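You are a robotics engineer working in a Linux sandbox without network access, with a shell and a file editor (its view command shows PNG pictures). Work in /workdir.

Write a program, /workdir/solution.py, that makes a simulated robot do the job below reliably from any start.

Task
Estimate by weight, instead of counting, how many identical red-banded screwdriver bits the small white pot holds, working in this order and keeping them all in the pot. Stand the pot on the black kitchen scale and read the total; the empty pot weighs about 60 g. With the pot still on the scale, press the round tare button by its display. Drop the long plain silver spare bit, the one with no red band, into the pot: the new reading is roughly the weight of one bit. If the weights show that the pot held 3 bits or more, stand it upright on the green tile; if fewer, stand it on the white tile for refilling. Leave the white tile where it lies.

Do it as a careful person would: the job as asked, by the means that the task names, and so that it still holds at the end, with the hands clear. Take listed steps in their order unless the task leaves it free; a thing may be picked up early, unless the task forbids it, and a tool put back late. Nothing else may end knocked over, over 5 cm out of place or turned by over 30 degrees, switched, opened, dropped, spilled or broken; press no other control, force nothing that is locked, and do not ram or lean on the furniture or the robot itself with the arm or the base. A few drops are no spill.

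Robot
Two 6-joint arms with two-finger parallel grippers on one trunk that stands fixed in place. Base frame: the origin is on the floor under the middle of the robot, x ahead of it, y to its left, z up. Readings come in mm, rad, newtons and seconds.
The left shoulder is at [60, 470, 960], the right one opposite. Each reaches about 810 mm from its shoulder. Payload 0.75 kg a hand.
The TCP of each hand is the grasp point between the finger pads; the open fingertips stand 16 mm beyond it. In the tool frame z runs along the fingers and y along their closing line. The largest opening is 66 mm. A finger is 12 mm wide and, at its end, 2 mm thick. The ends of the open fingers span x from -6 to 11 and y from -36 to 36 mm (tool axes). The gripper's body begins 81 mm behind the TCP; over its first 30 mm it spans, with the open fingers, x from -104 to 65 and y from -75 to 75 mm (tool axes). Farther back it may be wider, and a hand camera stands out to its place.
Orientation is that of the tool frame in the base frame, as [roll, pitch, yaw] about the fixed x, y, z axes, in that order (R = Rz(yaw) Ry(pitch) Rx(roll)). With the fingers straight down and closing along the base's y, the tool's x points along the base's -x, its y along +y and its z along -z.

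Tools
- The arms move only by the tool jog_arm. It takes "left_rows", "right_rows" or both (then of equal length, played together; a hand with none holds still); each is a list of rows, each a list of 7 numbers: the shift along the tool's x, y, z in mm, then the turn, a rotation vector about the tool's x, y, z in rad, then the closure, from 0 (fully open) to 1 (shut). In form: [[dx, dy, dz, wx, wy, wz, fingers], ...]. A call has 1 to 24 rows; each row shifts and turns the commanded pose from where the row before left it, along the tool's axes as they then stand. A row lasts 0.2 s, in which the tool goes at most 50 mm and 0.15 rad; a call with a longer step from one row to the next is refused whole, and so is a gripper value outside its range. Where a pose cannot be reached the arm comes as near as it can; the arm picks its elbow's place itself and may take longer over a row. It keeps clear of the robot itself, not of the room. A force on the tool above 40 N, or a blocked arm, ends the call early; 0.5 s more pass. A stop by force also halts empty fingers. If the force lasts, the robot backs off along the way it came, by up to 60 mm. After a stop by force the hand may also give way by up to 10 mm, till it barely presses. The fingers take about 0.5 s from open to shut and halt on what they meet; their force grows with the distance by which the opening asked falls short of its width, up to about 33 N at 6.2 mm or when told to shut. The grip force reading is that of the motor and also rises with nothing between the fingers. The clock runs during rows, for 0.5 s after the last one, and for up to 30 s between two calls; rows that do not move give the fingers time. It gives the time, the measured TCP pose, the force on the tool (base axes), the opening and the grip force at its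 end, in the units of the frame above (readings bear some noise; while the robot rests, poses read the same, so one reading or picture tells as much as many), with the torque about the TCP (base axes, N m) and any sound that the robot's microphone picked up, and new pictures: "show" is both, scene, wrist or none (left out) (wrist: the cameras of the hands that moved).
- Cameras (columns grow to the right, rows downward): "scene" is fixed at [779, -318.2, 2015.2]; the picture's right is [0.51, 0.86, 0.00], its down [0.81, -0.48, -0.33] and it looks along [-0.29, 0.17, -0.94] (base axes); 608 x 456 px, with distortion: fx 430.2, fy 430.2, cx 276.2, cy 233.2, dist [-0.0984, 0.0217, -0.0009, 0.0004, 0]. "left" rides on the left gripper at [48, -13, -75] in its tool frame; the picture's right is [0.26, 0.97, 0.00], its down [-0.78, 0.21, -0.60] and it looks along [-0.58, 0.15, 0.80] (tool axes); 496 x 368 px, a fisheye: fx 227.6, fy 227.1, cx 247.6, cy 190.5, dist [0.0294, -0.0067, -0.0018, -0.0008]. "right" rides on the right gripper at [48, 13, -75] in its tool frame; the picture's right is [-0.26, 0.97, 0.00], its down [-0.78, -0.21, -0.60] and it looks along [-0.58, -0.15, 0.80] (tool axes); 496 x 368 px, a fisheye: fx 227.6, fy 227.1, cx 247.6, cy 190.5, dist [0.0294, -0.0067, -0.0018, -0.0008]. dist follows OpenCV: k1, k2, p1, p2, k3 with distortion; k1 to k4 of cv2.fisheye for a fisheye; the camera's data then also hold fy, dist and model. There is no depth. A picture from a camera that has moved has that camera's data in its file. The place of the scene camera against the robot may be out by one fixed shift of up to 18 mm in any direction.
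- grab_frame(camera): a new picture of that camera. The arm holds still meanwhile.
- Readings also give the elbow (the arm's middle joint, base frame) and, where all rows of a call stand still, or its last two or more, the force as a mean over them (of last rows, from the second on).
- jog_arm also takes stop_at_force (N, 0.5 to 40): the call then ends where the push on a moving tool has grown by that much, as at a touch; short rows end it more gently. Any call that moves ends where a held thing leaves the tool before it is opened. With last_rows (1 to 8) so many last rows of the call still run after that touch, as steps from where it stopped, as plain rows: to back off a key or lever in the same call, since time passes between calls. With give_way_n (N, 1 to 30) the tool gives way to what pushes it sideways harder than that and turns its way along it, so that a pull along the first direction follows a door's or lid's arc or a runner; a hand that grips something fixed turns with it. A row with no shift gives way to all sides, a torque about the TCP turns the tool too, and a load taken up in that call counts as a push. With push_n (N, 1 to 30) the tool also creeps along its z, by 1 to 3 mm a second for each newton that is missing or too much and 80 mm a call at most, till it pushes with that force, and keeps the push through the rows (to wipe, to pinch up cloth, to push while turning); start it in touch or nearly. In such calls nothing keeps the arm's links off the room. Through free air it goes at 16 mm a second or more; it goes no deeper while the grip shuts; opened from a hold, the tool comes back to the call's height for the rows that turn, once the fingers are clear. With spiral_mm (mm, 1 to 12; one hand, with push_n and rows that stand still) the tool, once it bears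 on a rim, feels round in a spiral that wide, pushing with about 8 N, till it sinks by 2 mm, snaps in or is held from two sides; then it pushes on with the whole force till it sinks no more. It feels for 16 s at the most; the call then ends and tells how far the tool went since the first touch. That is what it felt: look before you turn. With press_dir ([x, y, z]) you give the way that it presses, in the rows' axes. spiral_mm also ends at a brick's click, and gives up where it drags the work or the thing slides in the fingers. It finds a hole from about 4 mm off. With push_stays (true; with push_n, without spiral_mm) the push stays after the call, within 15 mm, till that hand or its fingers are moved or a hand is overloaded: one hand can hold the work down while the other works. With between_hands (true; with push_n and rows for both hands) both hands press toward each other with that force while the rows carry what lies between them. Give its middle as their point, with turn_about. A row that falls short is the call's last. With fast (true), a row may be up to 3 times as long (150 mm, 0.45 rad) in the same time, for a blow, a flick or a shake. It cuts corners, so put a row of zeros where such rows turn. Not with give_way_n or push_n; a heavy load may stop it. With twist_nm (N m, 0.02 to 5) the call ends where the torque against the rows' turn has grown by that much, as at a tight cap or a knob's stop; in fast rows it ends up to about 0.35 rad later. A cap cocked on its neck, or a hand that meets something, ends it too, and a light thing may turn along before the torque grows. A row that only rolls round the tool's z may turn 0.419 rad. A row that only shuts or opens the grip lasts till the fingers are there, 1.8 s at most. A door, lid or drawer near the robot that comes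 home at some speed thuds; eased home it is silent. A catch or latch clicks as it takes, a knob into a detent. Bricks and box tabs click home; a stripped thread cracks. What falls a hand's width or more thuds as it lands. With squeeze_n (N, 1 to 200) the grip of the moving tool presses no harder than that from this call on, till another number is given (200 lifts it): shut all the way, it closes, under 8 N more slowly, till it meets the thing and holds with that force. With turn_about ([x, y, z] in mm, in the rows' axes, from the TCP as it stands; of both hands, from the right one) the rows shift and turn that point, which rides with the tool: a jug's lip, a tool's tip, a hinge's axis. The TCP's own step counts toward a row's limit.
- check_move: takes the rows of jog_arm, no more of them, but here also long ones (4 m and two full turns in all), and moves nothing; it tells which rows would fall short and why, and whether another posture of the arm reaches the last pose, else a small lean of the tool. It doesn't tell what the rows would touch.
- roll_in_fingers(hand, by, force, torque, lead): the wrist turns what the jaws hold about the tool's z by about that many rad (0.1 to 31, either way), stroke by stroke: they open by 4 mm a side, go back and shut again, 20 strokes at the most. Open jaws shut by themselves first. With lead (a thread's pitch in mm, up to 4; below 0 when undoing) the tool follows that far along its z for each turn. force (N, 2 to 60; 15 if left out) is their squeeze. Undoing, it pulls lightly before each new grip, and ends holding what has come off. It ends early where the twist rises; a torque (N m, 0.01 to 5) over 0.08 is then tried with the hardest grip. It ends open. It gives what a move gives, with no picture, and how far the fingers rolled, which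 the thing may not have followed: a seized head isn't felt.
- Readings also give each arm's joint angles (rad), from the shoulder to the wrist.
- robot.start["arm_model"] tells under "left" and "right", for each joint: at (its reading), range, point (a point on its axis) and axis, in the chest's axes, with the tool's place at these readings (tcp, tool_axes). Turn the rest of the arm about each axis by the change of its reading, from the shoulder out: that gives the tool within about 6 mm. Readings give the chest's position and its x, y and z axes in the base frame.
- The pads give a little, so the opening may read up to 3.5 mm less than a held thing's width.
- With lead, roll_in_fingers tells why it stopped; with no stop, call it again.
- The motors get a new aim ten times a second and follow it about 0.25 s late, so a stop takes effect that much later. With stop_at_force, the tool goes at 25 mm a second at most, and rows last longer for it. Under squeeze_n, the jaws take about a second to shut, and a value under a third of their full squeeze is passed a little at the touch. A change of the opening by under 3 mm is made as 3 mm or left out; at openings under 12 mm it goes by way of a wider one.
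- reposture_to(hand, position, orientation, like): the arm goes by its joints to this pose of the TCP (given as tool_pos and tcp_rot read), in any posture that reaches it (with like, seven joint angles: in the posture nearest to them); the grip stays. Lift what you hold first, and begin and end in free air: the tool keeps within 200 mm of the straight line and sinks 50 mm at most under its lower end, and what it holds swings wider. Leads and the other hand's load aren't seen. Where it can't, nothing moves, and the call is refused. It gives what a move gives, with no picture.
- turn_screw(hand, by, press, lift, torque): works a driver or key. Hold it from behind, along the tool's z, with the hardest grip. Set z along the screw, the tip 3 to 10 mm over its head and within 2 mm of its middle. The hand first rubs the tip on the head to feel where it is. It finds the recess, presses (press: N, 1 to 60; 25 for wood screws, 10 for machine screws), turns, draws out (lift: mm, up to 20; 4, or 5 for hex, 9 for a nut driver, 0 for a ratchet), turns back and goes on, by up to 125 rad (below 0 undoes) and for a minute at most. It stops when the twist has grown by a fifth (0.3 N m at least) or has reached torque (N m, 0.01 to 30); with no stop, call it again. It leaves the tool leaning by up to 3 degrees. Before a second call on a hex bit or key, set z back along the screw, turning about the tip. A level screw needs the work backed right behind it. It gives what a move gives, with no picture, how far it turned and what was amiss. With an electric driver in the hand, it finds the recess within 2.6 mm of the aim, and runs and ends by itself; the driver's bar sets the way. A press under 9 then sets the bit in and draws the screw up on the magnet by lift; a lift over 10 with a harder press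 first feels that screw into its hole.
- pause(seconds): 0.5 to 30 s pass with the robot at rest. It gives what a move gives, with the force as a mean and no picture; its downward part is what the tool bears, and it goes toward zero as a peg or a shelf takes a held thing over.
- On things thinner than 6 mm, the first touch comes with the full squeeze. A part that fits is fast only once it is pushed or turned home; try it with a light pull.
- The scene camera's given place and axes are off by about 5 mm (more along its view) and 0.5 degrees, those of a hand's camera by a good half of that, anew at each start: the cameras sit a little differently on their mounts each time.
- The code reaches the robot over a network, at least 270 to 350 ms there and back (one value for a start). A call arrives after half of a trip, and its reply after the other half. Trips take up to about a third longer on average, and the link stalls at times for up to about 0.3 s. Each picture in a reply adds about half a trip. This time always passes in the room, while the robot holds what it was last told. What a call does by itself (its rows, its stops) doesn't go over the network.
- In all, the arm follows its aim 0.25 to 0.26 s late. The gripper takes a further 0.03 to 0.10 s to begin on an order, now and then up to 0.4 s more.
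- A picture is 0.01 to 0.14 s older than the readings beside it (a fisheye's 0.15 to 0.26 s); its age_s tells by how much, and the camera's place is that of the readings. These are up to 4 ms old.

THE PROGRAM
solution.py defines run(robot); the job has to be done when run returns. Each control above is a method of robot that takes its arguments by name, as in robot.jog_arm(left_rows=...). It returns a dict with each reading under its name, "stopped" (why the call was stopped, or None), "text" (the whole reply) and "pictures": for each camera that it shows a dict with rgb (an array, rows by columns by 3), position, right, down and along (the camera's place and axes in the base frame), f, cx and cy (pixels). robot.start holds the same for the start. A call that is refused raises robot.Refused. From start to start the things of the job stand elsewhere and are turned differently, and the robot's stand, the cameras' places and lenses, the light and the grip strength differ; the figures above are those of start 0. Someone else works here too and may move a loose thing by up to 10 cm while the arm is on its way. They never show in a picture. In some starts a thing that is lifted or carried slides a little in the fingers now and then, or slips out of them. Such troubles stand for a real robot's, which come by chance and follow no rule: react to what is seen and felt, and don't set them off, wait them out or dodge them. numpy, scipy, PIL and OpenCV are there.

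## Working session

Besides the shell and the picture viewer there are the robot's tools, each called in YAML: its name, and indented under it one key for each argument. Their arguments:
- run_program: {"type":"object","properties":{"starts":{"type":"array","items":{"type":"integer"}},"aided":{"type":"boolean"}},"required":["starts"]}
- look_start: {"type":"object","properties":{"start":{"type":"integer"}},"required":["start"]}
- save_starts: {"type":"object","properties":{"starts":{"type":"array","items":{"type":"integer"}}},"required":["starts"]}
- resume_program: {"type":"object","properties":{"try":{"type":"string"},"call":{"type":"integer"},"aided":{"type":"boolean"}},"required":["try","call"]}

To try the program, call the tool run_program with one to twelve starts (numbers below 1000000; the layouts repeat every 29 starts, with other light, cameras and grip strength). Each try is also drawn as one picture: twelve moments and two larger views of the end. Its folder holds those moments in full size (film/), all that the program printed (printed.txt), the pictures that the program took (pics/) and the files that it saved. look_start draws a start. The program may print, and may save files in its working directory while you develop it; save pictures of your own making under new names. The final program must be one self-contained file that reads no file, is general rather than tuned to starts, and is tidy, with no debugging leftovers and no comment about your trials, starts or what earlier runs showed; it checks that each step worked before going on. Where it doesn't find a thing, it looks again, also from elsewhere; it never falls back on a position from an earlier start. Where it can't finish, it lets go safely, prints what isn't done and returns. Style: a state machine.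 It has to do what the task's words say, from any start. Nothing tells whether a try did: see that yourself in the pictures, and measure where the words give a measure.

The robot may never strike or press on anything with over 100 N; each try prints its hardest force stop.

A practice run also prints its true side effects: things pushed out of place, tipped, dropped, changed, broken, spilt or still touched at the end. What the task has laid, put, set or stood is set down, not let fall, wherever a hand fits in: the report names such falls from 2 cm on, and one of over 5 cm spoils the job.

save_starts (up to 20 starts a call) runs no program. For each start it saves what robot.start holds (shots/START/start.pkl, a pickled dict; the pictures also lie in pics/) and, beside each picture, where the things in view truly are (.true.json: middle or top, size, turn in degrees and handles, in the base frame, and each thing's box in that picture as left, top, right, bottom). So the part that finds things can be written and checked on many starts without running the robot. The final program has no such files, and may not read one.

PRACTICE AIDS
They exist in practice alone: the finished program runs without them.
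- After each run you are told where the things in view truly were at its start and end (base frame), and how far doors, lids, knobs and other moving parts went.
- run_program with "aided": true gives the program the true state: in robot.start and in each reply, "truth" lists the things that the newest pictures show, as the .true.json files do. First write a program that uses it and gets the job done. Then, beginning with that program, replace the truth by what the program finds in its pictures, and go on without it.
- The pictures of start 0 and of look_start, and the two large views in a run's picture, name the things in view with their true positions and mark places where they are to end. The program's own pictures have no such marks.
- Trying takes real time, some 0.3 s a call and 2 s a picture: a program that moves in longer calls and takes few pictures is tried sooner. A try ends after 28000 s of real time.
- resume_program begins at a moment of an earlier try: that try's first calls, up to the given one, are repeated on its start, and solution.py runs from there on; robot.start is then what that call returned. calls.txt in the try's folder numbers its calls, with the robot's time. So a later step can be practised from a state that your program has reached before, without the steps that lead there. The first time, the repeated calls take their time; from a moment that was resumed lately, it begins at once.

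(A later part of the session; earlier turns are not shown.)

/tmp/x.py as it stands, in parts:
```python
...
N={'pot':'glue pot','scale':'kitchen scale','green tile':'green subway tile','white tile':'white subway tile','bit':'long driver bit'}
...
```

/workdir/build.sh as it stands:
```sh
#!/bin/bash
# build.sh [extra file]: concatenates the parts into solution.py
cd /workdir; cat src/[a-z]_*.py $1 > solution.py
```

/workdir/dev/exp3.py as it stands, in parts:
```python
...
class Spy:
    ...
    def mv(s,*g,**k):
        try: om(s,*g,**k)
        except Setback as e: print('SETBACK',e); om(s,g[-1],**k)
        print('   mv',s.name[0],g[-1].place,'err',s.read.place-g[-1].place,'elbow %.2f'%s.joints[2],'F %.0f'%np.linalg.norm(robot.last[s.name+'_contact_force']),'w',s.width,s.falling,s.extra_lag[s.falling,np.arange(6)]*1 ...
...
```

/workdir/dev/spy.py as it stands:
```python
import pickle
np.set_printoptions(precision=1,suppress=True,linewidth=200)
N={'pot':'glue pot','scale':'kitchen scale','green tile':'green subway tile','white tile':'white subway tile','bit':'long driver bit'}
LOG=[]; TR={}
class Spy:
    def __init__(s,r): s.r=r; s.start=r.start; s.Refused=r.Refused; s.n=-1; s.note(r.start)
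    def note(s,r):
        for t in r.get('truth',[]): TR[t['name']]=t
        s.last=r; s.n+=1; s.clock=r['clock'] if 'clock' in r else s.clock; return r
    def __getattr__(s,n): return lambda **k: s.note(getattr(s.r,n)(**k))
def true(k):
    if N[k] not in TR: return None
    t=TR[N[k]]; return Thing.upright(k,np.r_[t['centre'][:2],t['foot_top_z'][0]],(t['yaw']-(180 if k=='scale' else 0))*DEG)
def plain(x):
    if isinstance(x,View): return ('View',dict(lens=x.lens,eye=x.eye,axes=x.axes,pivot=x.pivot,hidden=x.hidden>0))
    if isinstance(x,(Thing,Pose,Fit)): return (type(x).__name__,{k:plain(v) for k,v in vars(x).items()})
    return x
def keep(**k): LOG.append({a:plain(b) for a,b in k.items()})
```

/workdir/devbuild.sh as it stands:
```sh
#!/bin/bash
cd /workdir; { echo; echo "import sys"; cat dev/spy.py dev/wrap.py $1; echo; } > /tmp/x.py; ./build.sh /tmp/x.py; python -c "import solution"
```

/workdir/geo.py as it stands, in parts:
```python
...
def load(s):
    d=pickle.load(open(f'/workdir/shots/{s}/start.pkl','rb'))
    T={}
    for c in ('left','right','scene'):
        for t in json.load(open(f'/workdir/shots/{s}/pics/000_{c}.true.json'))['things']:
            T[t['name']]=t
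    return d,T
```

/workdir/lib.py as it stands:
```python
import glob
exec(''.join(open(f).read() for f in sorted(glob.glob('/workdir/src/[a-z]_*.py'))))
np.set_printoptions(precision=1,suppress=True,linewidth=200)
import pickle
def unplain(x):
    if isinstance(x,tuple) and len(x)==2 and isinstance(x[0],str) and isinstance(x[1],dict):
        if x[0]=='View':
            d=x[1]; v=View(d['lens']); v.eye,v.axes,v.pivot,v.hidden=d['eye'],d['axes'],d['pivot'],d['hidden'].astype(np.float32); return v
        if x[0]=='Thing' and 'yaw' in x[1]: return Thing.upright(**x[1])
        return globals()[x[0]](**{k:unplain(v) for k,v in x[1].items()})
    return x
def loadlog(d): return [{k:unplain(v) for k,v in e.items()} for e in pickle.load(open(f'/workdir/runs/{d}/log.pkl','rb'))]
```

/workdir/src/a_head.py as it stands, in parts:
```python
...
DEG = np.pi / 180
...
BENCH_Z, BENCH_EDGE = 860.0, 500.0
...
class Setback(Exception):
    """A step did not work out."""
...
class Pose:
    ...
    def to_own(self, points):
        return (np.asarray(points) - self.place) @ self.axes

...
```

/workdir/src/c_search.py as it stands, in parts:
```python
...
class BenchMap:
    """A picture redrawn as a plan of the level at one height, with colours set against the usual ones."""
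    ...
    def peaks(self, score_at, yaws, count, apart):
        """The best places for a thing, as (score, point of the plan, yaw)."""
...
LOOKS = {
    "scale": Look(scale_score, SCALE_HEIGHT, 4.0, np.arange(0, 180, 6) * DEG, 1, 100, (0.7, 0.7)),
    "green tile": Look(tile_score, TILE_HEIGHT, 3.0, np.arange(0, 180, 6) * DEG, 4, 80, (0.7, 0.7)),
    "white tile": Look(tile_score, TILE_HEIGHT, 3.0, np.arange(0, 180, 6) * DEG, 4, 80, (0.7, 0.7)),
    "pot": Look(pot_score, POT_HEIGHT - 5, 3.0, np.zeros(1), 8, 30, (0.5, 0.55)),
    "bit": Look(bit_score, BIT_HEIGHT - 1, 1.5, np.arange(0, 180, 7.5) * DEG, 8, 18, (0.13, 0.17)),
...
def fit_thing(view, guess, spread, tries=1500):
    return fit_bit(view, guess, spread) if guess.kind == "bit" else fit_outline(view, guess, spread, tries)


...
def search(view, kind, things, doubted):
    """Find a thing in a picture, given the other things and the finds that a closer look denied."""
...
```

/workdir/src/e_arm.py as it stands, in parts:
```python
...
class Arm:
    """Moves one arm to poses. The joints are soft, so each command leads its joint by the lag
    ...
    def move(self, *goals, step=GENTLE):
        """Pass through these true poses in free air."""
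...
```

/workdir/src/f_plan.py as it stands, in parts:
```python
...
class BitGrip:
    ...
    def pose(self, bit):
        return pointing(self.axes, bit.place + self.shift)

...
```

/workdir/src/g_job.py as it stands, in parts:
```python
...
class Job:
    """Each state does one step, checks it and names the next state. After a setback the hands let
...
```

```bash
cd /workdir && cat > t5.py <<'E'
import glob,re
rows=[]
for f in sorted(glob.glob('runs/0*/detail.txt')):
    if int(f[5:8])<9: continue
    L=open(f).read().split('\n')
    for i,l in enumerate(L):
        if 'FIT' in l and 'bring_pot' in l and 'grip_pot' in L[i-2]:
            m=re.search(r'#\d+ (\w) move.*el (\S+) tilt (\d+) F (\d+) w (\S+)',L[i-1])
            cam=[float(x) for x in re.search(r'cam \[(.*?)\]',l).group(1).split()]
            nxt=re.search(r'el (\S+) tilt (\d+) F (\d+) w (\S+)',L[i+1])
            t2=re.search(r'tilt (\S+)$',L[i+2])
            rows.append((int(m.group(3)),f[5:-11],m.group(1),'w',m.group(5),'cam %.1f'%(sum(c*c for c in cam)**.5),'true',l.split()[-1],'step',re.search(r'step (\[.*?\])',l).group(1),'next',nxt and nxt.groups(),t2 and t2.group(1)))
for r in sorted(rows): print(*r)
E
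python t5.py
```

```text
23 012_start24 r w 3.3 cam 2.8 true 2 step [1.  3.1 0.4] next ('0.89', '21', '31', '2.7') 2
23 017_start0 l w 2.1 cam 1.3 true 1 step [-0.2 -1.5  1.4] next ('0.86', '22', '10', '2.1') None
23 017_start0 l w 2.4 cam 1.6 true 2 step [-2.7 -3.1  1.6] next ('1.22', '21', '27', '2.4') 2
25 011_start2 r w 3.3 cam 2.8 true 2 step [-1.7  0.6  1.5] next ('0.73', '24', '29', '3.3') 1
25 017_start9 l w 2.3 cam 2.2 true 1 step [ 0.5 -0.4  1.3] next ('0.90', '23', '21', '2.3') 2
26 013_start23 r w 3.3 cam 1.8 true 1 step [ 0.4 -0.9  0.6] next ('0.83', '25', '19', '3.3') 1
27 013_start7 l w 3.6 cam 3.1 true 1 step [-2.4  0.6  1.1] next ('1.30', '26', '24', '3.6') 2
28 009_start2 r w 3.8 cam 2.1 true 1 step [-1.   0.6  1.2] next ('0.85', '27', '33', '3.8') 1
28 017_start11 r w 2.9 cam 2.1 true 1 step [-1.6  1.4  0.5] next ('0.86', '27', '28', '2.9') 1
29 013_start22 r w 3.7 cam 2.5 true 1 step [-0.6  0.4  1.2] next ('0.88', '27', '28', '3.3') 3
29 017_start7 l w 3.5 cam 2.7 true 1 step [ 0.1 -2.6  0.6] next ('1.34', '27', '23', '3.5') 1
31 013_start15 r w 3.2 cam 6.9 true 6 step [ 1.9  1.5 -0.2] next ('0.81', '29', '26', '3.2') 2
31 013_start15 r w 4.3 cam 1.3 true 1 step [-1.2  1.4  0.9] next ('0.93', '30', '22', '4.3') 1
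31 013_start23 l w 4.2 cam 1.6 true 1 step [-2.2 -2.1  1. ] next ('1.32', '30', '25', '4.2') 2
31 017_start11 l w 3.4 cam 4.1 true 4 step [-1.1 -2.3  0.3] next ('0.88', '30', '18', '3.4') 2
32 013_start22 l w 4.1 cam 3.0 true 1 step [ 1.5 -1.1  1.2] next ('0.92', '30', '23', '4.1') 1
34 012_start24 l w 3.0 cam 3.4 true 3 step [-1.6 -3.3  0.8] next ('1.26', '32', '26', '3.3') 2
34 013_start15 r w 5.4 cam 3.3 true 2 step [-0.1  0.8 -0. ] next ('1.05', '32', '28', '5.2') 2
34 017_start15 r w 4.5 cam 1.9 true 0 step [-1.2  0.3  0.8] next ('0.88', '33', '28', '4.5') 2
34 017_start6 r w 3.1 cam 2.9 true 2 step [-2.9  2.7  1.2] next ('0.63', '32', '27', '3.1') 2
34 017_start6 r w 3.1 cam 4.9 true 5 step [-1.2  3.3  1.3] next ('0.62', '31', '3', '3.1') 2
34 017_start9 r w 3.6 cam 5.1 true 5 step [-3.7  3.   1.3] next ('0.74', '31', '36', '3.6') 2
37 009_start0 r w 3.8 cam 2.8 true 1 step [-1.5  0.   0.8] next ('0.90', '34', '18', '3.5') 2
37 009_start1 r w 5.0 cam 2.5 true 1 step [-2.4  1.3  1.1] next ('0.69', '34', '31', '5.0') 2
37 011_start0 r w 3.5 cam 4.2 true 3 step [-2.4  0.5  0.6] next ('0.87', '35', '11', '3.5') 1
37 011_start1 r w 5.2 cam 1.7 true 0 step [-2.9  2.4  0.7] next ('0.76', '36', '31', '5.2') 1
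37 011_start2 l w 3.4 cam 4.3 true 4 step [-2.7 -2.9  1. ] next ('0.79', '35', '33', '3.4') 2
37 012_start0 r w 3.8 cam 3.3 true 1 step [-1.3 -0.2  0.6] next ('0.90', '33', '8', '3.8') 3
37 012_start24 r w 3.6 cam 4.6 true 4 step [-2.8  1.4  0.3] next ('0.76', '34', '28', '3.6') 1
37 012_start8 r w 3.5 cam 1.4 true 1 step [-0.1  1.4  0.8] next ('0.87', '36', '32', '3.5') 2
37 013_start23 r w 4.8 cam 2.4 true 1 step [-0.6 -0.7  0.7] next ('0.64', '35', '34', '2.0') 6
37 013_start8 r w 3.5 cam 2.6 true 2 step [-0.7  1.   0.7] next ('0.84', '36', '33', '3.5') 2
37 017_start0 r w 3.8 cam 2.6 true 1 step [-1.4  0.1  0.8] next ('0.89', '35', '15', '3.8') 2
37 017_start15 r w 5.6 cam 4.5 true 3 step [ 1.   0.7 -0. ] next ('1.03', '35', '29', '2.9') 1
38 011_start0 l w 5.2 cam 2.4 true 0 step [-1.4  1.2  0.6] next ('1.10', '37', '29', '5.2') 1
38 013_start0 r w 3.5 cam 3.6 true 2 step [-0.7  0.   1.2] next ('0.90', '34', '26', '3.5') 2
39 009_start0 l w 5.2 cam 4.0 true 1 step [-3.4  1.7  1.2] next ('1.10', '37', '31', '5.2') 1
39 012_start0 l w 5.2 cam 2.3 true 1 step [0.4 1.1 0.3] next ('1.11', '37', '30', '5.2') 2
40 011_start2 r w 4.3 cam 4.5 true 4 step [-2.9 -0.4  0.2] next ('0.68', '38', '37', '4.3') 1
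40 012_start10 r w 4.2 cam 1.8 true 1 step [-1.5  1.1  1.7] next ('0.75', '38', '34', '4.2') 2
40 013_start0 l w 5.6 cam 4.0 true 3 step [-3.2 -0.4  0.4] next ('1.12', '37', '30', '5.6') 2
40 017_start0 l w 5.9 cam 2.8 true 1 step [-2.8 -0.   0.7] next ('1.13', '38', '29', '5.9') 2
43 012_start3 r w 4.9 cam 5.1 true 4 step [-2.8  1.4  1.2] next ('0.70', '39', '37', '4.9') 1
43 013_start22 r w 5.5 cam 2.3 true 0 step [ 0.2 -1.2  0.5] next ('0.73', '41', '31', '5.5') 2
43 017_start11 r w 5.5 cam 4.6 true 3 step [-4.   2.3  0.6] next ('0.75', '41', '32', '5.5') 1
46 013_start7 l w 6.2 cam 6.2 true 3 step [-4.7  1.5  1. ] next ('1.18', '42', '28', '6.2') 2
46 017_start6 l w 5.9 cam 3.5 true 3 step [-2.  -0.2 -0.2] next None None
46 017_start7 l w 6.0 cam 6.0 true 4 step [-4.   0.6  0.6] next ('1.18', '42', '27', '6.0') 2
49 011_start1 l w 6.6 cam 2.5 true 1 step [-3.1 -0.5  0.2] next ('1.28', '47', '22', '6.6') 2
49 012_start10 r w 1.9 cam 8.3 true 1 step [-1.5 -3.1 -5.1] next None None
49 012_start7 l w 6.9 cam 6.2 true 4 step [-5.3  0.2  0.3] next ('1.24', '45', '26', '6.9') 1
49 017_start9 r w 6.6 cam 4.3 true 2 step [-3.6  1.6  0.4] next ('0.51', '46', '38', '6.6') 1
51 013_start8 l w 7.0 cam 3.2 true 3 step [-3.1  0.9  0.6] next ('1.95', '51', '17', '2.4') 4
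52 017_start15 l w 7.2 cam 2.7 true 2 step [-2.2 -0.1  0.3] next ('1.67', '51', '20', '6.7') 1
53 012_start3 l w 5.1 cam 7.7 true 9 step [-0.4 -1.4 -1.6] next ('1.47', '44', '23', '5.1') 1
54 012_start8 l w 7.0 cam 4.1 true 4 step [-2.7  0.9  1.2] next ('1.97', '53', '18', '3.8') 12
54 012_start8 l w 8.4 cam 2.6 true 2 step [-4.1 -0.6  1. ] next ('1.98', '53', '18', '8.4') 2
55 012_start8 l w 6.5 cam 9.0 true 9 step [-0.3  0.2 -1.5] next ('1.91', '46', '17', '6.5') 1
```

```bash
cd /workdir && cat > t6.py <<'E'
from lib import *
import sys
M=pickle.load(open(f'runs/{sys.argv[1]}/mv.pkl','rb'))
np.set_printoptions(precision=0,suppress=True,linewidth=200)
for m in M:
    if m['q'][2]<float(sys.argv[2]): print(m['h'][0],m['caller'][:6],'el %.2f'%m['q'][2],'q-des',(m['q']-m['des'])*1000,'qc-q',(m['qc']-m['q'])*1000,'fall',m['fall'],'F',np.array(m['F']))
E
python t6.py 017_start9 0.9; sed -n 110,128p runs/017_start9/calls.txt | cut -c1-260
```

```text
r move el 0.86 q-des [ -1.   8. -17.  -1.  10.  -1.] qc-q [  4. -15.   2.  -3. -16.   4.] fall [0 0 1 1 1 0] F [-14. -12.  -4.]
r move el 0.74 q-des [ 4. -7. 15. -2. -6.  1.] qc-q [ -0.  -3. -32.   5.  12.  -2.] fall [0 0 1 0 0 1] F [-29. -20.  -7.]
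r move el 0.72 q-des [-1.  1. -3.  2.  7. -4.] qc-q [ -2.  -8. -19.   2.   2.   2.] fall [1 0 1 0 0 1] F [-29. -20.  -6.]
r lower_ el 0.75 q-des [ -4.  -2.   9.  12. -12. -13.] qc-q [ 0. -5. -9. -8. 10. 11.] fall [1 0 0 0 1 1] F [24. 16. 12.]
r lower_ el 0.76 q-des [-2. -5.  4.  5. -7. -4.] qc-q [ 3. -2. -4. -9. 16.  8.] fall [0 0 0 1 0 0] F [12.  8.  9.]
r lower_ el 0.75 q-des [-2. -5. -5.  4.  3. -2.] qc-q [ 3. -2.  5. -8. -5.  6.] fall [0 0 0 1 1 0] F [ 7.  4. 10.]
r move el 0.88 q-des [-2.  0. -5.  6. 11. -2.] qc-q [ -1. -53.   5.  -2.  -2.   1.] fall [1 1 0 0 0 1] F [17. 12. -2.]
l move el 0.83 q-des [-3. -6. 13. -0. -6. -2.] qc-q [  6.  -2. -27.  -4.  -0.   5.] fall [0 0 1 1 1 0] F [-19.  20.  -4.]
l move el 0.84 q-des [-0. -1.  0.  3.  1. -3.] qc-q [ -2.  -9. -14.  -2.   0.   1.] fall [1 0 1 0 0 1] F [-21.  21.  -2.]
l move el 0.89 q-des [-3. -5.  8.  4. -2. -4.] qc-q [  2.   1. -27.  -4.   4.   3.] fall [1 0 1 0 0 1] F [-22.  21.  -3.]
r move el 0.84 q-des [ -1.   5. -10.   1.   6.  -5.] qc-q [  3. -11.  -7.   2.  -9.  -1.] fall [0 0 1 0 1 1] F [-13.  -8.   0.]
r move el 0.85 q-des [-0.  2.  3.  6. -5.  1.] qc-q [  3. -10.  -1.  -3.  -1.   5.] fall [0 0 0 0 1 0] F [8. 4. 6.]
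r move el 0.84 q-des [ 0. -0. -1.  1.  2.  5.] qc-q [  2. -58. -10.  -2.  -0.   1.] fall [0 1 1 1 0 0] F [-2. -2. -9.]
l move el 0.90 q-des [  6.  19. -34.  -3.  17.   4.] qc-q [ -1. -20.   8.   2. -13.   2.] fall [0 0 1 1 0 0] F [-23.  20.  -3.]
r move el 0.51 q-des [  1.  12. -23.  -1.   7.   5.] qc-q [  3. -20.   6.   0. -12.  -3.] fall [0 0 1 1 0 0] F [-26. -28.  -6.]
r move el 0.53 q-des [  0.   4. -14.  -1.  13.   1.] qc-q [  3. -18.  10.  -0. -16.  -1.] fall [0 0 0 0 1 1] F [-4. -6.  4.]
r lower_ el 0.57 q-des [ 2. -1.  2.  4.  3. -2.] qc-q [  3. -55.  -7.  -2.  -4.   0.] fall [0 1 0 0 1 1] F [ 8.  7. -6.]
r move el 0.64 q-des [  14.  195. -267.  -41.   68.   51.] qc-q [ -1. -60.   8.   6. -12.  -7.] fall [1 1 0 0 1 1] F [27. 28. -2.]
r move el 0.67 q-des [  12.  172. -243.  -33.   61.   39.] qc-q [ -1. -59.   2.  -4.  -8.   5.] fall [1 1 0 0 1 1] F [26. 31. -0.]
r move el 0.68 q-des [  11.  152. -231.  -30.   58.   35.] qc-q [ -1. -60.   9.   1. -14.  -1.] fall [1 1 0 0 1 1] F [24. 27. -1.]
r move el 0.70 q-des [  10.  143. -208.  -22.   45.   25.] qc-q [ -1. -57.   8.  -2.  -8.   4.] fall [1 1 0 0 1 1] F [22. 24. -2.]
l move el 0.90 q-des [ -5.  14. -12.  18.   3.   1.] qc-q [  3. -26.  -7. -13.   0.   6.] fall [1 0 1 0 0 0] F [-19.   7.  -5.]
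110 221.3 s grab_frame
111 223.4 s jog_arm
112 225.1 s jog_arm
113 226.2 s reposture_to
114 227.6 s jog_arm
115 228.8 s jog_arm
116 230.3 s reposture_to
117 231.8 s jog_arm
118 233.0 s jog_arm
119 234.1 s reposture_to
120 235.2 s jog_arm
121 236.3 s reposture_to
122 237.4 s jog_arm
123 238.5 s reposture_to
124 239.7 s jog_arm
125 240.7 s reposture_to
126 242.3 s jog_arm
127 244.8 s jog_arm
128 249.8 s jog_arm
```

```bash
cd /workdir && cat > t7.py <<'E'
from lib import *
from PIL import Image
import sys
L=loadlog(sys.argv[1]); e=L[int(sys.argv[2])]; v=e['view']
Image.fromarray(v.rgb.astype(np.uint8)).resize((1216,912),Image.BICUBIC).save('/tmp/a.png')
look=LOOKS[e['kind']]; plan=BenchMap(v,BENCH_Z+look.level,look.step)
for s,p,y in plan.peaks(look.score,look.yaws,look.count,look.apart): print(round(s,2),p)
t=e['true']; f=fit_thing(v,t,(5.0, 2.0, 0.0, 4 * DEG, 0.0),400); print(t.place,f.thing.place,f.support,f.in_sight)
E
python t7.py 017_start0 45
```

```text
0.61 [611. 365. 905.]
0.61 [ 659. -364.  905.]
0.61 [ 584. -352.  905.]
0.6 [644. 434. 905.]
0.43 [566.  68. 905.]
0.4 [ 629. -358.  905.]
0.4 [629. 404. 905.]
0.39 [797. 500. 905.]
[588. 123. 878.] [576.4 129.4 878.7] 0.22100511580426938 1.0
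```

View /tmp/a.png

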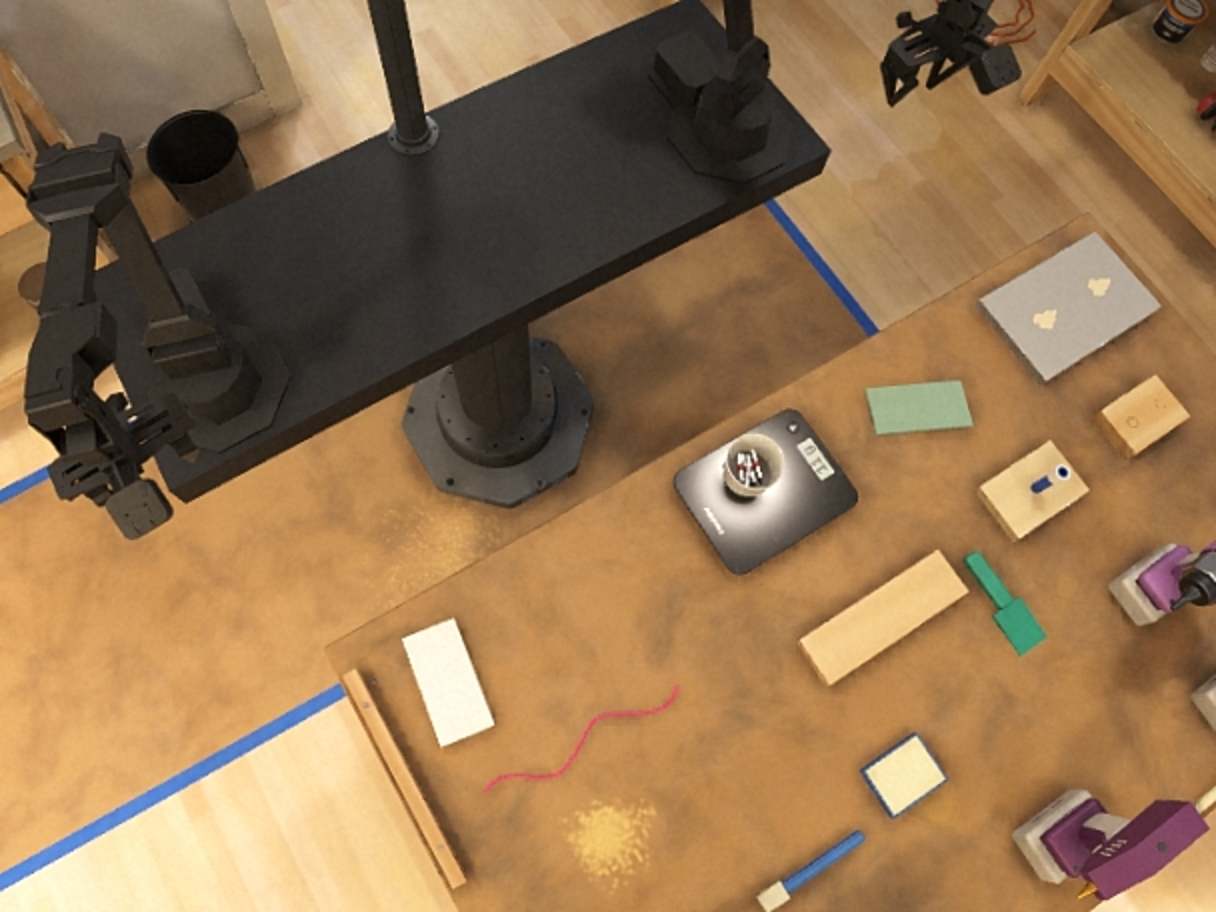

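```bash
cd /workdir && awk '/\[73\]/,/\[250\]/' runs/017_start7/detail.txt | cut -c1-170 | sed -n 16,100p
```

```text
  OCR 0.97 4.20 0
      #51 l move [605.2 219.2 956.8] err [-1.1 -0.2  0.8] el 0.83 tilt 19 F 10 w 65.9
  FIT 17 read_scale scale sup 1.00 0.51 step [ 1.3 -0.3 -0.6] cam [-0.   0.4 -0. ] true [ 0.4  0.1 -2.9] tilt 0
  OCR 0.97 3.71 0
      #53 l move [592.9 219.5 990. ] err [-0.3 -1.8  1.5] el 0.81 tilt 19 F 10 w 65.9
      #54 l move [ 300.   540.2 1120. ] err [ 1.5 -1.5  1.6] el 1.70 tilt 1 F 13 w 65.9
      #55 r move [ 531.1 -186.5  950.7] err [ 2.6  0.8 -2.9] el 1.02 tilt 10 F 7 w 65.9
  FIT 18 grip_bit bit sup 0.39 0.95 step [ 3.8 -3.   0. ] cam [0. 0. 0.] true [ 2.1 -2.5  1. ] tilt 1
      #57 r move [ 534.7 -190.   951. ] err [ 0.8 -1.3 -1.6] el 0.86 tilt 5 F 9 w 65.9
  FIT 19 grip_bit bit sup 0.50 0.96 step [ 0.8 -0.8  0. ] cam [0. 0. 0.] true [ 2.8 -3.3  1. ] tilt 1
      #59 r move [ 538.3 -188.7  911.1] err [-0.1 -0.6  0.2] el 0.94 tilt 5 F 7 w 65.9
  FIT 20 grip_bit bit sup 0.39 0.94 step [-1.2  0.2  0. ] cam [0. 0. 0.] true [ 1.6 -3.   1. ] tilt 1
      #62 r move [ 539.5 -186.7  886.3] err [ 0.1 -0.3 -2.7] el 0.98 tilt 5 F 9 w 22.0
      #63 r lower_to_touch [ 539.5 -186.7  879.3] err [-0.  -0.6 -0.8] el 0.99 tilt 5 F 7 w 22.0
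      #64 r lower_to_touch [ 539.5 -186.7  876.3] err [ 0.2 -0.5 -0.6] el 0.99 tilt 5 F 7 w 22.0
      #65 r lower_to_touch [ 539.5 -186.7  873.3] err [ 0.5 -0.5  1.8] el 0.99 tilt 5 F 20 w 22.0
      #66 r lower_to_touch [ 539.5 -186.7  870.3] err [ 0.6 -0.5  4.8] el 1.00 tilt 5 F 22 w 21.8
      #67 r lower_to_touch [ 539.5 -186.7  867.3] err [ 0.6 -0.6  7.8] el 1.00 tilt 5 F 21 w 21.8
[131] Setback while trying to drop the spare bit into the pot: the fingers missed the bit.
      #72 r move [ 533.2 -195.6  990. ] err [-1.8 -0.4 -1. ] el 0.81 tilt 6 F 9 w 14.0
      #73 r move [ 300.  -539.8 1120. ] err [ 0.3 -0.3 -1.9] el 1.70 tilt 1 F 13 w 65.9
  SEARCH 21 scene bit [ 542. -196.  860.] [ 543. -197.  859.]
      #75 r move [ 539.4 -198.8  950.7] err [-0.2  0.2 -0.8] el 1.01 tilt 10 F 8 w 65.9
  FIT 22 grip_bit bit sup 0.52 0.94 step [ 3.8 -3.8  0. ] cam [0. 0. 0.] true [ 2.8 -2.8  1. ] tilt 1
      #77 r move [ 542.4 -202.2  951. ] err [-0.4 -0.4  0.8] el 0.84 tilt 5 F 7 w 65.9
  FIT 23 grip_bit bit sup 0.50 0.96 step [0. 0. 0.] cam [0. 0. 0.] true [ 2.8 -2.8  1. ] tilt 1
      #79 r move [ 545.2 -200.1  911.1] err [0.3 0.  0.6] el 0.94 tilt 5 F 8 w 65.9
  FIT 24 grip_bit bit sup 0.40 0.94 step [-1.2  0.2  0. ] cam [0. 0. 0.] true [ 1.5 -2.5  1. ] tilt 1
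      #82 r move [ 546.4 -198.1  886.3] err [ 0.2 -0.1 -0.4] el 0.97 tilt 5 F 9 w 21.7
      #83 r lower_to_touch [ 546.4 -198.1  879.3] err [-0.4  0.6 -0.5] el 0.98 tilt 5 F 8 w 21.7
      #84 r lower_to_touch [ 546.4 -198.1  876.3] err [-0.   0.7 -1.2] el 0.99 tilt 5 F 13 w 21.7
      #85 r lower_to_touch [ 546.4 -198.1  873.3] err [-0.2  0.8  1.8] el 1.00 tilt 5 F 26 w 21.7
      #86 r lower_to_touch [ 546.4 -198.1  870.3] err [0.1 0.4 4.7] el 1.01 tilt 5 F 22 w 21.6
      #87 r lower_to_touch [ 546.4 -198.1  867.3] err [0.2 0.4 7.7] el 1.01 tilt 6 F 21 w 21.4
      #91 r move [ 551.4 -202.9  903.1] err [ 0.4 -0.6  0.8] el 0.96 tilt 6 F 9 w 5.0
      #93 r move [546.2 -46.  903. ] err [3.1 2.  4.6] el 0.77 tilt 26 F 13 w 5.0
      #94 r move [546.2 -46.  885. ] err [ 0.1 -0.7  0.9] el 0.83 tilt 26 F 7 w 5.0
      #95 r lower_to_touch [546.2 -46.  878. ] err [ 0.4 -0.6  0.8] el 0.85 tilt 26 F 8 w 5.0
      #96 r lower_to_touch [546.2 -46.  875. ] err [ 0.7 -0.5  1.3] el 0.85 tilt 26 F 9 w 5.0
      #97 r lower_to_touch [546.2 -46.  872. ] err [ 0.6 -0.5  0.9] el 0.85 tilt 26 F 8 w 5.0
      #98 r lower_to_touch [546.2 -46.  869. ] err [ 0.9 -0.   2.9] el 0.86 tilt 26 F 12 w 5.0
      #99 r lower_to_touch [546.2 -46.  866. ] err [1.3 0.7 5.8] el 0.86 tilt 26 F 9 w 5.0
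      #102 r move [538.9 -53.7 900.3] err [-1.3 -0.2 -1.5] el 0.94 tilt 26 F 28 w 13.2
      #104 r move [506.8 -88.3 990. ] err [-1.2 -1.7 -0.8] el 1.08 tilt 26 F 24 w 27.2
      #105 r move [ 300.  -539.8 1120. ] err [-4.3 -0.5  0.5] el 1.71 tilt 0 F 13 w 65.9
      #106 l move [507.8 -18.8 939.1] err [ 0.5  1.1 -2.4] el 0.86 tilt 37 F 27 w 65.9
  FIT 25 grip_bit bit sup 0.51 1.00 step [3.8 5.2 0. ] cam [0. 0. 0.] true [ 1.8 -0.8  1. ] tilt 1
  FIT 26 refresh scale sup 0.91 0.21 step [2.3 1.5 0. ] cam [0.2 0.1 0.3] true [ 1.3  1.9 -2.3] tilt 0
      #109 l move [497.   -4.5 927. ] err [ 0.1  1.1 -2.1] el 1.22 tilt 45 F 20 w 65.9
  FIT 27 grip_bit bit sup 0.59 1.00 step [-0.8 -0.8  0. ] cam [0. 0. 0.] true [ 1.  -1.5  1. ] tilt 1
      #111 l move [520.9 -19.2 898.7] err [-0.7  1.6 -0.8] el 1.08 tilt 45 F 23 w 65.9
  FIT 28 grip_bit bit sup 0.60 0.94 step [-1.2  0.2  0. ] cam [0. 0. 0.] true [-0.2 -1.2  1. ] tilt 1
      #114 l move [541.2 -31.  884. ] err [-1.3 -0.5  0.9] el 0.90 tilt 45 F 29 w 21.8
      #115 l lower_to_touch [541.2 -31.  877. ] err [-0.8 -0.1  0.8] el 0.92 tilt 45 F 9 w 21.8
      #116 l lower_to_touch [541.2 -31.  874. ] err [ 0.5 -1.5  3. ] el 0.91 tilt 46 F 18 w 21.8
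      #117 l lower_to_touch [541.2 -31.  871. ] err [ 0.8 -1.6  5.9] el 0.91 tilt 46 F 15 w 21.8
      #121 l move [589.2  99.7 953.1] err [ 0.6 -0.2  1. ] el 0.76 tilt 29 F 19 w 5.0
  FIT 29 drop_bit pot sup 0.86 0.80 step [1.4 2.4 3.9] cam [ 0.5  1.4 -0. ] true [-1.2  1.1 -1.1] tilt 0
      #123 l move [590.6 102.  957. ] err [-0.2  0.4  1.4] el 0.74 tilt 28 F 33 w 5.0
      #124 l move [590.6 102.  933. ] err [-0.3  0.3 -1.7] el 0.82 tilt 28 F 9 w 5.0
      #126 l move [590.6 102.  957. ] err [ -2.2  -0.6 -10.7] el 0.77 tilt 27 F 20 w 13.2
      #127 l move [612.1 224.8 947.3] err [-0.3  1.2 -0.5] el 0.86 tilt 19 F 5 w 65.7
  FIT 30 read_scale scale sup 0.99 0.55 step [-1.4 -2.2 -0.8] cam [-0.2  0.1 -0. ] true [-0.  -0.3 -3.1] tilt 0
  OCR 0.96 6.57 11
      #129 l move [603.7 220.8 955.9] err [-1.2 -1.   0.2] el 0.94 tilt 22 F 6 w 65.7
  FIT 31 read_scale scale sup 0.99 0.50 step [-1.  -1.9 -0.4] cam [-0.   0.5 -0. ] true [ 0.3 -0.  -2.6] tilt 0
  OCR 0.96 5.71 11
[250] One bit weighs 11 g, so the pot held about 6 bits.
```

```bash
cd /workdir && cat > dev/h_bit.py <<'E'
def HOOK(robot):
    op=Arm.play; st={'on':False,'n':0}
    def play(s,c):
        r=op(s,c)
        names=[sys._getframe(i).f_code.co_name for i in (1,2)]
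        if names[1]=='grip_bit' and names[0] in('press','set_opening'):
            L=robot.last; print('CL',names[0],'op',s.opening,'w',s.width,'gf',L[s.name+'_grasp_force'],s.read.place,L[s.name+'_contact_force'],'tilt %.1f'%(s.pose.slant/DEG),'lean %.1f'%(np.arcsin(s.pose.axes[2,1])/DEG))
            robot.grab_frame(camera=s.name); t=TR[N['bit']]; print('   bit',t['centre'],t['yaw'],t['foot_top_z'],'in tool',s.pose.to_own(t['centre']))
        return r
    Arm.play=play
    og=Job.grip_bit
    def gb(s,a):
        try: og(s,a)
        except Setback as e: print(e)
        s.setbacks[s.state]=99; raise Setback('end')
    gb.__name__='gb'; Job.grip_bit=gb
E
./devbuild.sh dev/h_bit.py
```

```text
(no output)
```

run_program:
  starts: [7]
  aided: true

```text
start 7: the program ran to its end; ended at 141 s after 76 calls; force stops 0; side effects: none; picture: runs/018_start7/film.png
truly, at the start (base frame, mm): glue pot middle [567.0, -33.0, 885.0], turned 179.0 degrees; kitchen scale pan top [620.0, 114.0, 878.0], turned 180.0 degrees; kitchen scale tare button middle [565.0, 218.0, 879.0], slid to -0.0 (shut 0.0, open 2.0); long driver bit middle [536.0, -185.0, 863.0], turned -143.0 degrees; green subway tile middle [622.0, 335.0, 864.0], turned 95.0 degrees; white subway tile middle [686.0, -412.0, 864.0], turned 71.0 degrees; kitchen scale middle [620.0, 132.0, 869.0], turned 180.0 degrees; driver bit middle [572.0, -22.0, 873.0], turned 179.0 degrees; driver bit middle [572.0, -33.0, 873.0], turned 179.0 degrees; driver bit middle [571.0, -44.0, 873.0], turned 179.0 degrees
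truly, at the end (base frame, mm): glue pot middle [596.0, 98.0, 903.0], turned -160.0 degrees; kitchen scale pan top [620.0, 114.0, 878.0], turned -180.0 degrees; kitchen scale tare button middle [565.0, 218.0, 879.0], slid to -0.0 (shut 0.0, open 2.0); long driver bit middle [534.0, -183.0, 863.0], turned -143.0 degrees; green subway tile middle [622.0, 335.0, 864.0], turned 95.0 degrees; white subway tile middle [686.0, -412.0, 864.0], turned 71.0 degrees; patched panel middle [620.0, 630.0, 869.0], turned -90.0 degrees
truly, parts that move: kitchen scale tare button slides from 0 (shut) to 2 (open) mm: -0 at the start, -0 to 2 on the way, -0 at the end; trim bench middle drawer slides from 0 (shut) to 360 (open) mm: 0 at the start, 0 to 0 on the way, 0 at the end; trim bench right drawer slides from 0 (shut) to 360 (open) mm: 0 at the start, 0 to 0 on the way, 0 at the end
[74] The pot with its bits weighs 126 g.
[118] CL set_opening op 22.0 w 22.0 gf 0.3 [ 537.4 -186.   909.6] [-2.2, -1.8, 3.6] tilt 4.9 lean -0.1
[118]    bit [536.0, -185.0, 863.0] -143.0 [859.0, 866.0] in tool [ 4.5  1.7 46.4]
[128] CL press op 13.0 w 14.4 gf 4.2 [ 538.1 -183.3  874.9] [3.4, 3.8, 8.1] tilt 5.2 lean 0.1
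[128]    bit [536.0, -185.0, 863.0] -143.0 [859.0, 866.0] in tool [ 3.8 -0.1 11.6]
[130] CL press op 13.0 w 14.1 gf 3.9 [ 538.2 -183.5  874.8] [12.9, 9.2, 15.6] tilt 5.5 lean 0.1
[130]    bit [536.0, -185.0, 863.0] -143.0 [859.0, 866.0] in tool [ 3.8  0.1 11.5]
[132] CL set_opening op 0.0 w 5.2 gf 33.2 [ 538.2 -183.4  874.9] [-0.6, 0.0, 10.7] tilt 5.6 lean 0.1
[132]    bit [534.0, -183.0, 863.0] -143.0 [859.0, 867.0] in tool [ 4.2  2.9 11.5]
[132] Setback while trying to drop the spare bit into the pot: end.
[141] Not done: drop the spare bit into the pot; read the weight of one bit; stand the pot on its tile.
```

```bash
cd /workdir && sed -n 60,74p runs/017_start7/calls.txt; cat > solution.py <<'E'
def run(robot):
    s=robot.start
    print({k:s[k] for k in s if k.startswith('right_') and 'joint' not in k and 'elbow' not in k})
    r=robot.grab_frame(camera='right')
    print([ (t['centre'],t['yaw'],t['foot_top_z']) for t in r['truth'] if t['name']=='long driver bit'])
E
```

```text
60 115.5 s grab_frame
61 117.9 s jog_arm
62 119.5 s jog_arm
63 121.0 s jog_arm
64 122.4 s jog_arm
65 123.9 s jog_arm
66 125.3 s jog_arm
67 126.7 s jog_arm
68 128.2 s jog_arm
69 129.6 s jog_arm
70 131.2 s jog_arm
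71 132.9 s jog_arm
72 135.7 s jog_arm
73 139.3 s jog_arm
74 139.7 s grab_frame
```

resume_program:
  try: "017_start7"
  call: 68
  aided: true

```text
start 7: the program ran to its end; ended at 129 s after 1 calls; force stops 0; side effects: none; picture: runs/019_start7/film.png
truly, at the start (base frame, mm): glue pot middle [567.0, -33.0, 885.0], turned 179.0 degrees; kitchen scale pan top [620.0, 114.0, 878.0], turned 180.0 degrees; kitchen scale tare button middle [565.0, 218.0, 879.0], slid to -0.0 (shut 0.0, open 2.0); long driver bit middle [536.0, -185.0, 863.0], turned -143.0 degrees; green subway tile middle [622.0, 335.0, 864.0], turned 95.0 degrees; white subway tile middle [686.0, -412.0, 864.0], turned 71.0 degrees; kitchen scale middle [620.0, 132.0, 869.0], turned 180.0 degrees; driver bit middle [572.0, -22.0, 873.0], turned 179.0 degrees; driver bit middle [572.0, -33.0, 873.0], turned 179.0 degrees; driver bit middle [571.0, -44.0, 873.0], turned 179.0 degrees
truly, at the end (base frame, mm): glue pot middle [596.0, 98.0, 903.0], turned -165.0 degrees; kitchen scale pan top [620.0, 114.0, 878.0], turned -180.0 degrees; kitchen scale tare button middle [565.0, 218.0, 879.0], slid to -0.0 (shut 0.0, open 2.0); long driver bit middle [538.0, -187.0, 863.0], turned -144.0 degrees; green subway tile middle [622.0, 335.0, 864.0], turned 95.0 degrees; white subway tile middle [686.0, -412.0, 864.0], turned 71.0 degrees; trim bench right drawer middle [681.0, -327.0, 719.0], slid to 0.0 (shut 0.0, open 360.0); driver bit middle [598.0, 88.0, 891.0], turned -161.0 degrees; driver bit middle [597.0, 98.0, 885.0], turned -153.0 degrees; driver bit middle [589.0, 102.0, 885.0], turned -153.0 degrees; pink string line middle [780.0, -359.0, 862.0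]; driver bit middle [593.0, 112.0, 885.0], turned -153.0 degrees; driver bit middle [586.0, 116.0, 886.0], turned -151.0 degrees; kitchen scale middle [620.0, 132.0, 869.0], turned -180.0 degrees; trim bench middle drawer middle [681.0, 100.0, 719.0], slid to 0.0 (shut 0.0, open 360.0); maple rail middle [850.0, 70.0, 869.0], turned -90.0 degrees
truly, parts that move: kitchen scale tare button slides from 0 (shut) to 2 (open) mm: -0 at the start, -0 to 2 on the way, -0 at the end; trim bench middle drawer slides from 0 (shut) to 360 (open) mm: 0 at the start, 0 to 0 on the way, 0 at the end; trim bench right drawer slides from 0 (shut) to 360 (open) mm: 0 at the start, 0 to 0 on the way, 0 at the end; trim bench left drawer slides from 0 (shut) to 360 (open) mm: 0 at the start, 0 to 0 on the way, 0 at the end
{'right_tool_pos': [542.1, -190.1, 875.0], 'right_tcp_rot': [-3.133, 0.059, -2.44], 'right_contact_force': [4.0, 0.1, 6.4], 'right_mean force': [3.21, 0.15, 7.86], 'right_torque': [-0.02, -0.34, 0.03], 'right_width': 13.0, 'right_grasp_force': 0.4}
[([538.0, -187.0, 863.0], -144.0, [859.0, 866.0])]
```

resume_program:
  try: "017_start7"
  call: 69
  aided: true

```text
start 7: the program ran to its end; ended at 130 s after 1 calls; force stops 0; side effects: none; picture: runs/020_start7/film.png
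truly, at the start (base frame, mm): glue pot middle [567.0, -33.0, 885.0], turned 179.0 degrees; kitchen scale pan top [620.0, 114.0, 878.0], turned 180.0 degrees; kitchen scale tare button middle [565.0, 218.0, 879.0], slid to -0.0 (shut 0.0, open 2.0); long driver bit middle [536.0, -185.0, 863.0], turned -143.0 degrees; green subway tile middle [622.0, 335.0, 864.0], turned 95.0 degrees; white subway tile middle [686.0, -412.0, 864.0], turned 71.0 degrees; kitchen scale middle [620.0, 132.0, 869.0], turned 180.0 degrees; driver bit middle [572.0, -22.0, 873.0], turned 179.0 degrees; driver bit middle [572.0, -33.0, 873.0], turned 179.0 degrees; driver bit middle [571.0, -44.0, 873.0], turned 179.0 degrees
truly, at the end (base frame, mm): glue pot middle [596.0, 98.0, 903.0], turned -165.0 degrees; kitchen scale pan top [620.0, 114.0, 878.0], turned -180.0 degrees; kitchen scale tare button middle [565.0, 218.0, 879.0], slid to -0.0 (shut 0.0, open 2.0); long driver bit middle [538.0, -187.0, 863.0], turned -144.0 degrees; green subway tile middle [622.0, 335.0, 864.0], turned 95.0 degrees; white subway tile middle [686.0, -412.0, 864.0], turned 71.0 degrees; trim bench right drawer middle [681.0, -327.0, 719.0], slid to 0.0 (shut 0.0, open 360.0); driver bit middle [598.0, 88.0, 891.0], turned -161.0 degrees; driver bit middle [597.0, 98.0, 885.0], turned -153.0 degrees; driver bit middle [589.0, 102.0, 885.0], turned -153.0 degrees; pink string line middle [780.0, -359.0, 862.0]; driver bit middle [593.0, 112.0, 885.0], turned -153.0 degrees; driver bit middle [586.0, 116.0, 886.0], turned -151.0 degrees; kitchen scale middle [620.0, 132.0, 869.0], turned -180.0 degrees; trim bench middle drawer middle [681.0, 100.0, 719.0], slid to 0.0 (shut 0.0, open 360.0); maple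 rail middle [850.0, 70.0, 869.0], turned -90.0 degrees
truly, parts that move: kitchen scale tare button slides from 0 (shut) to 2 (open) mm: -0 at the start, -0 to -0 on the way, -0 at the end; trim bench right drawer slides from 0 (shut) to 360 (open) mm: 0 at the start, 0 to 0 on the way, 0 at the end; trim bench middle drawer slides from 0 (shut) to 360 (open) mm: 0 at the start, 0 to 0 on the way, 0 at the end
{'right_tool_pos': [542.3, -190.2, 874.9], 'right_tcp_rot': [-3.131, 0.063, -2.44], 'right_contact_force': [13.6, 6.5, 15.7], 'right_mean force': [12.68, 6.45, 15.92], 'right_torque': [-0.34, 0.5, -0.01], 'right_width': 12.7, 'right_grasp_force': 0.0}
[([538.0, -187.0, 863.0], -144.0, [859.0, 866.0])]
```

resume_program:
  try: "017_start7"
  call: 70
  aided: true

```text
start 7: the program ran to its end; ended at 132 s after 1 calls; force stops 0; side effects: tin bit is still touched; picture: runs/021_start7/film.png
truly, at the start (base frame, mm): glue pot middle [567.0, -33.0, 885.0], turned 179.0 degrees; kitchen scale pan top [620.0, 114.0, 878.0], turned 180.0 degrees; kitchen scale tare button middle [565.0, 218.0, 879.0], slid to -0.0 (shut 0.0, open 2.0); long driver bit middle [536.0, -185.0, 863.0], turned -143.0 degrees; green subway tile middle [622.0, 335.0, 864.0], turned 95.0 degrees; white subway tile middle [686.0, -412.0, 864.0], turned 71.0 degrees; kitchen scale middle [620.0, 132.0, 869.0], turned 180.0 degrees; driver bit middle [572.0, -22.0, 873.0], turned 179.0 degrees; driver bit middle [572.0, -33.0, 873.0], turned 179.0 degrees; driver bit middle [571.0, -44.0, 873.0], turned 179.0 degrees
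truly, at the end (base frame, mm): glue pot middle [596.0, 98.0, 903.0], turned -165.0 degrees; kitchen scale pan top [620.0, 114.0, 878.0], turned -180.0 degrees; kitchen scale tare button middle [565.0, 218.0, 879.0], slid to -0.0 (shut 0.0, open 2.0); long driver bit middle [545.0, -194.0, 863.0], turned -142.0 degrees; green subway tile middle [622.0, 335.0, 864.0], turned 95.0 degrees; white subway tile middle [686.0, -412.0, 864.0], turned 71.0 degrees; trim bench right drawer middle [681.0, -327.0, 719.0], slid to 0.0 (shut 0.0, open 360.0); driver bit middle [598.0, 88.0, 891.0], turned -161.0 degrees; pink string line middle [780.0, -359.0, 862.0]; driver bit middle [597.0, 98.0, 885.0], turned -153.0 degrees; driver bit middle [589.0, 102.0, 885.0], turned -153.0 degrees; driver bit middle [593.0, 112.0, 885.0], turned -153.0 degrees; driver bit middle [586.0, 116.0, 886.0], turned -151.0 degrees; kitchen scale middle [620.0, 132.0, 869.0], turned -180.0 degrees; trim bench middle drawer middle [681.0, 100.0, 719.0], slid to 0.0 (shut 0.0, open 360.0); maple rail middle [850.0, 70.0, 869.0], turned -90.0 degrees
truly, parts that move: kitchen scale tare button slides from 0 (shut) to 2 (open) mm: -0 at the start, -0 to -0 on the way, -0 at the end; trim bench right drawer slides from 0 (shut) to 360 (open) mm: 0 at the start, 0 to 0 on the way, 0 at the end; trim bench middle drawer slides from 0 (shut) to 360 (open) mm: 0 at the start, 0 to 0 on the way, 0 at the end
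{'right_tool_pos': [546.0, -192.7, 876.7], 'right_tcp_rot': [-3.126, 0.077, -2.445], 'right_contact_force': [14.3, 5.2, 14.7], 'right_mean force': [13.4, 5.36, 15.32], 'right_torque': [-0.36, 0.49, 0.02], 'right_width': 0.0, 'right_grasp_force': 27.4}
[([545.0, -194.0, 863.0], -142.0, [859.0, 866.0])]
```

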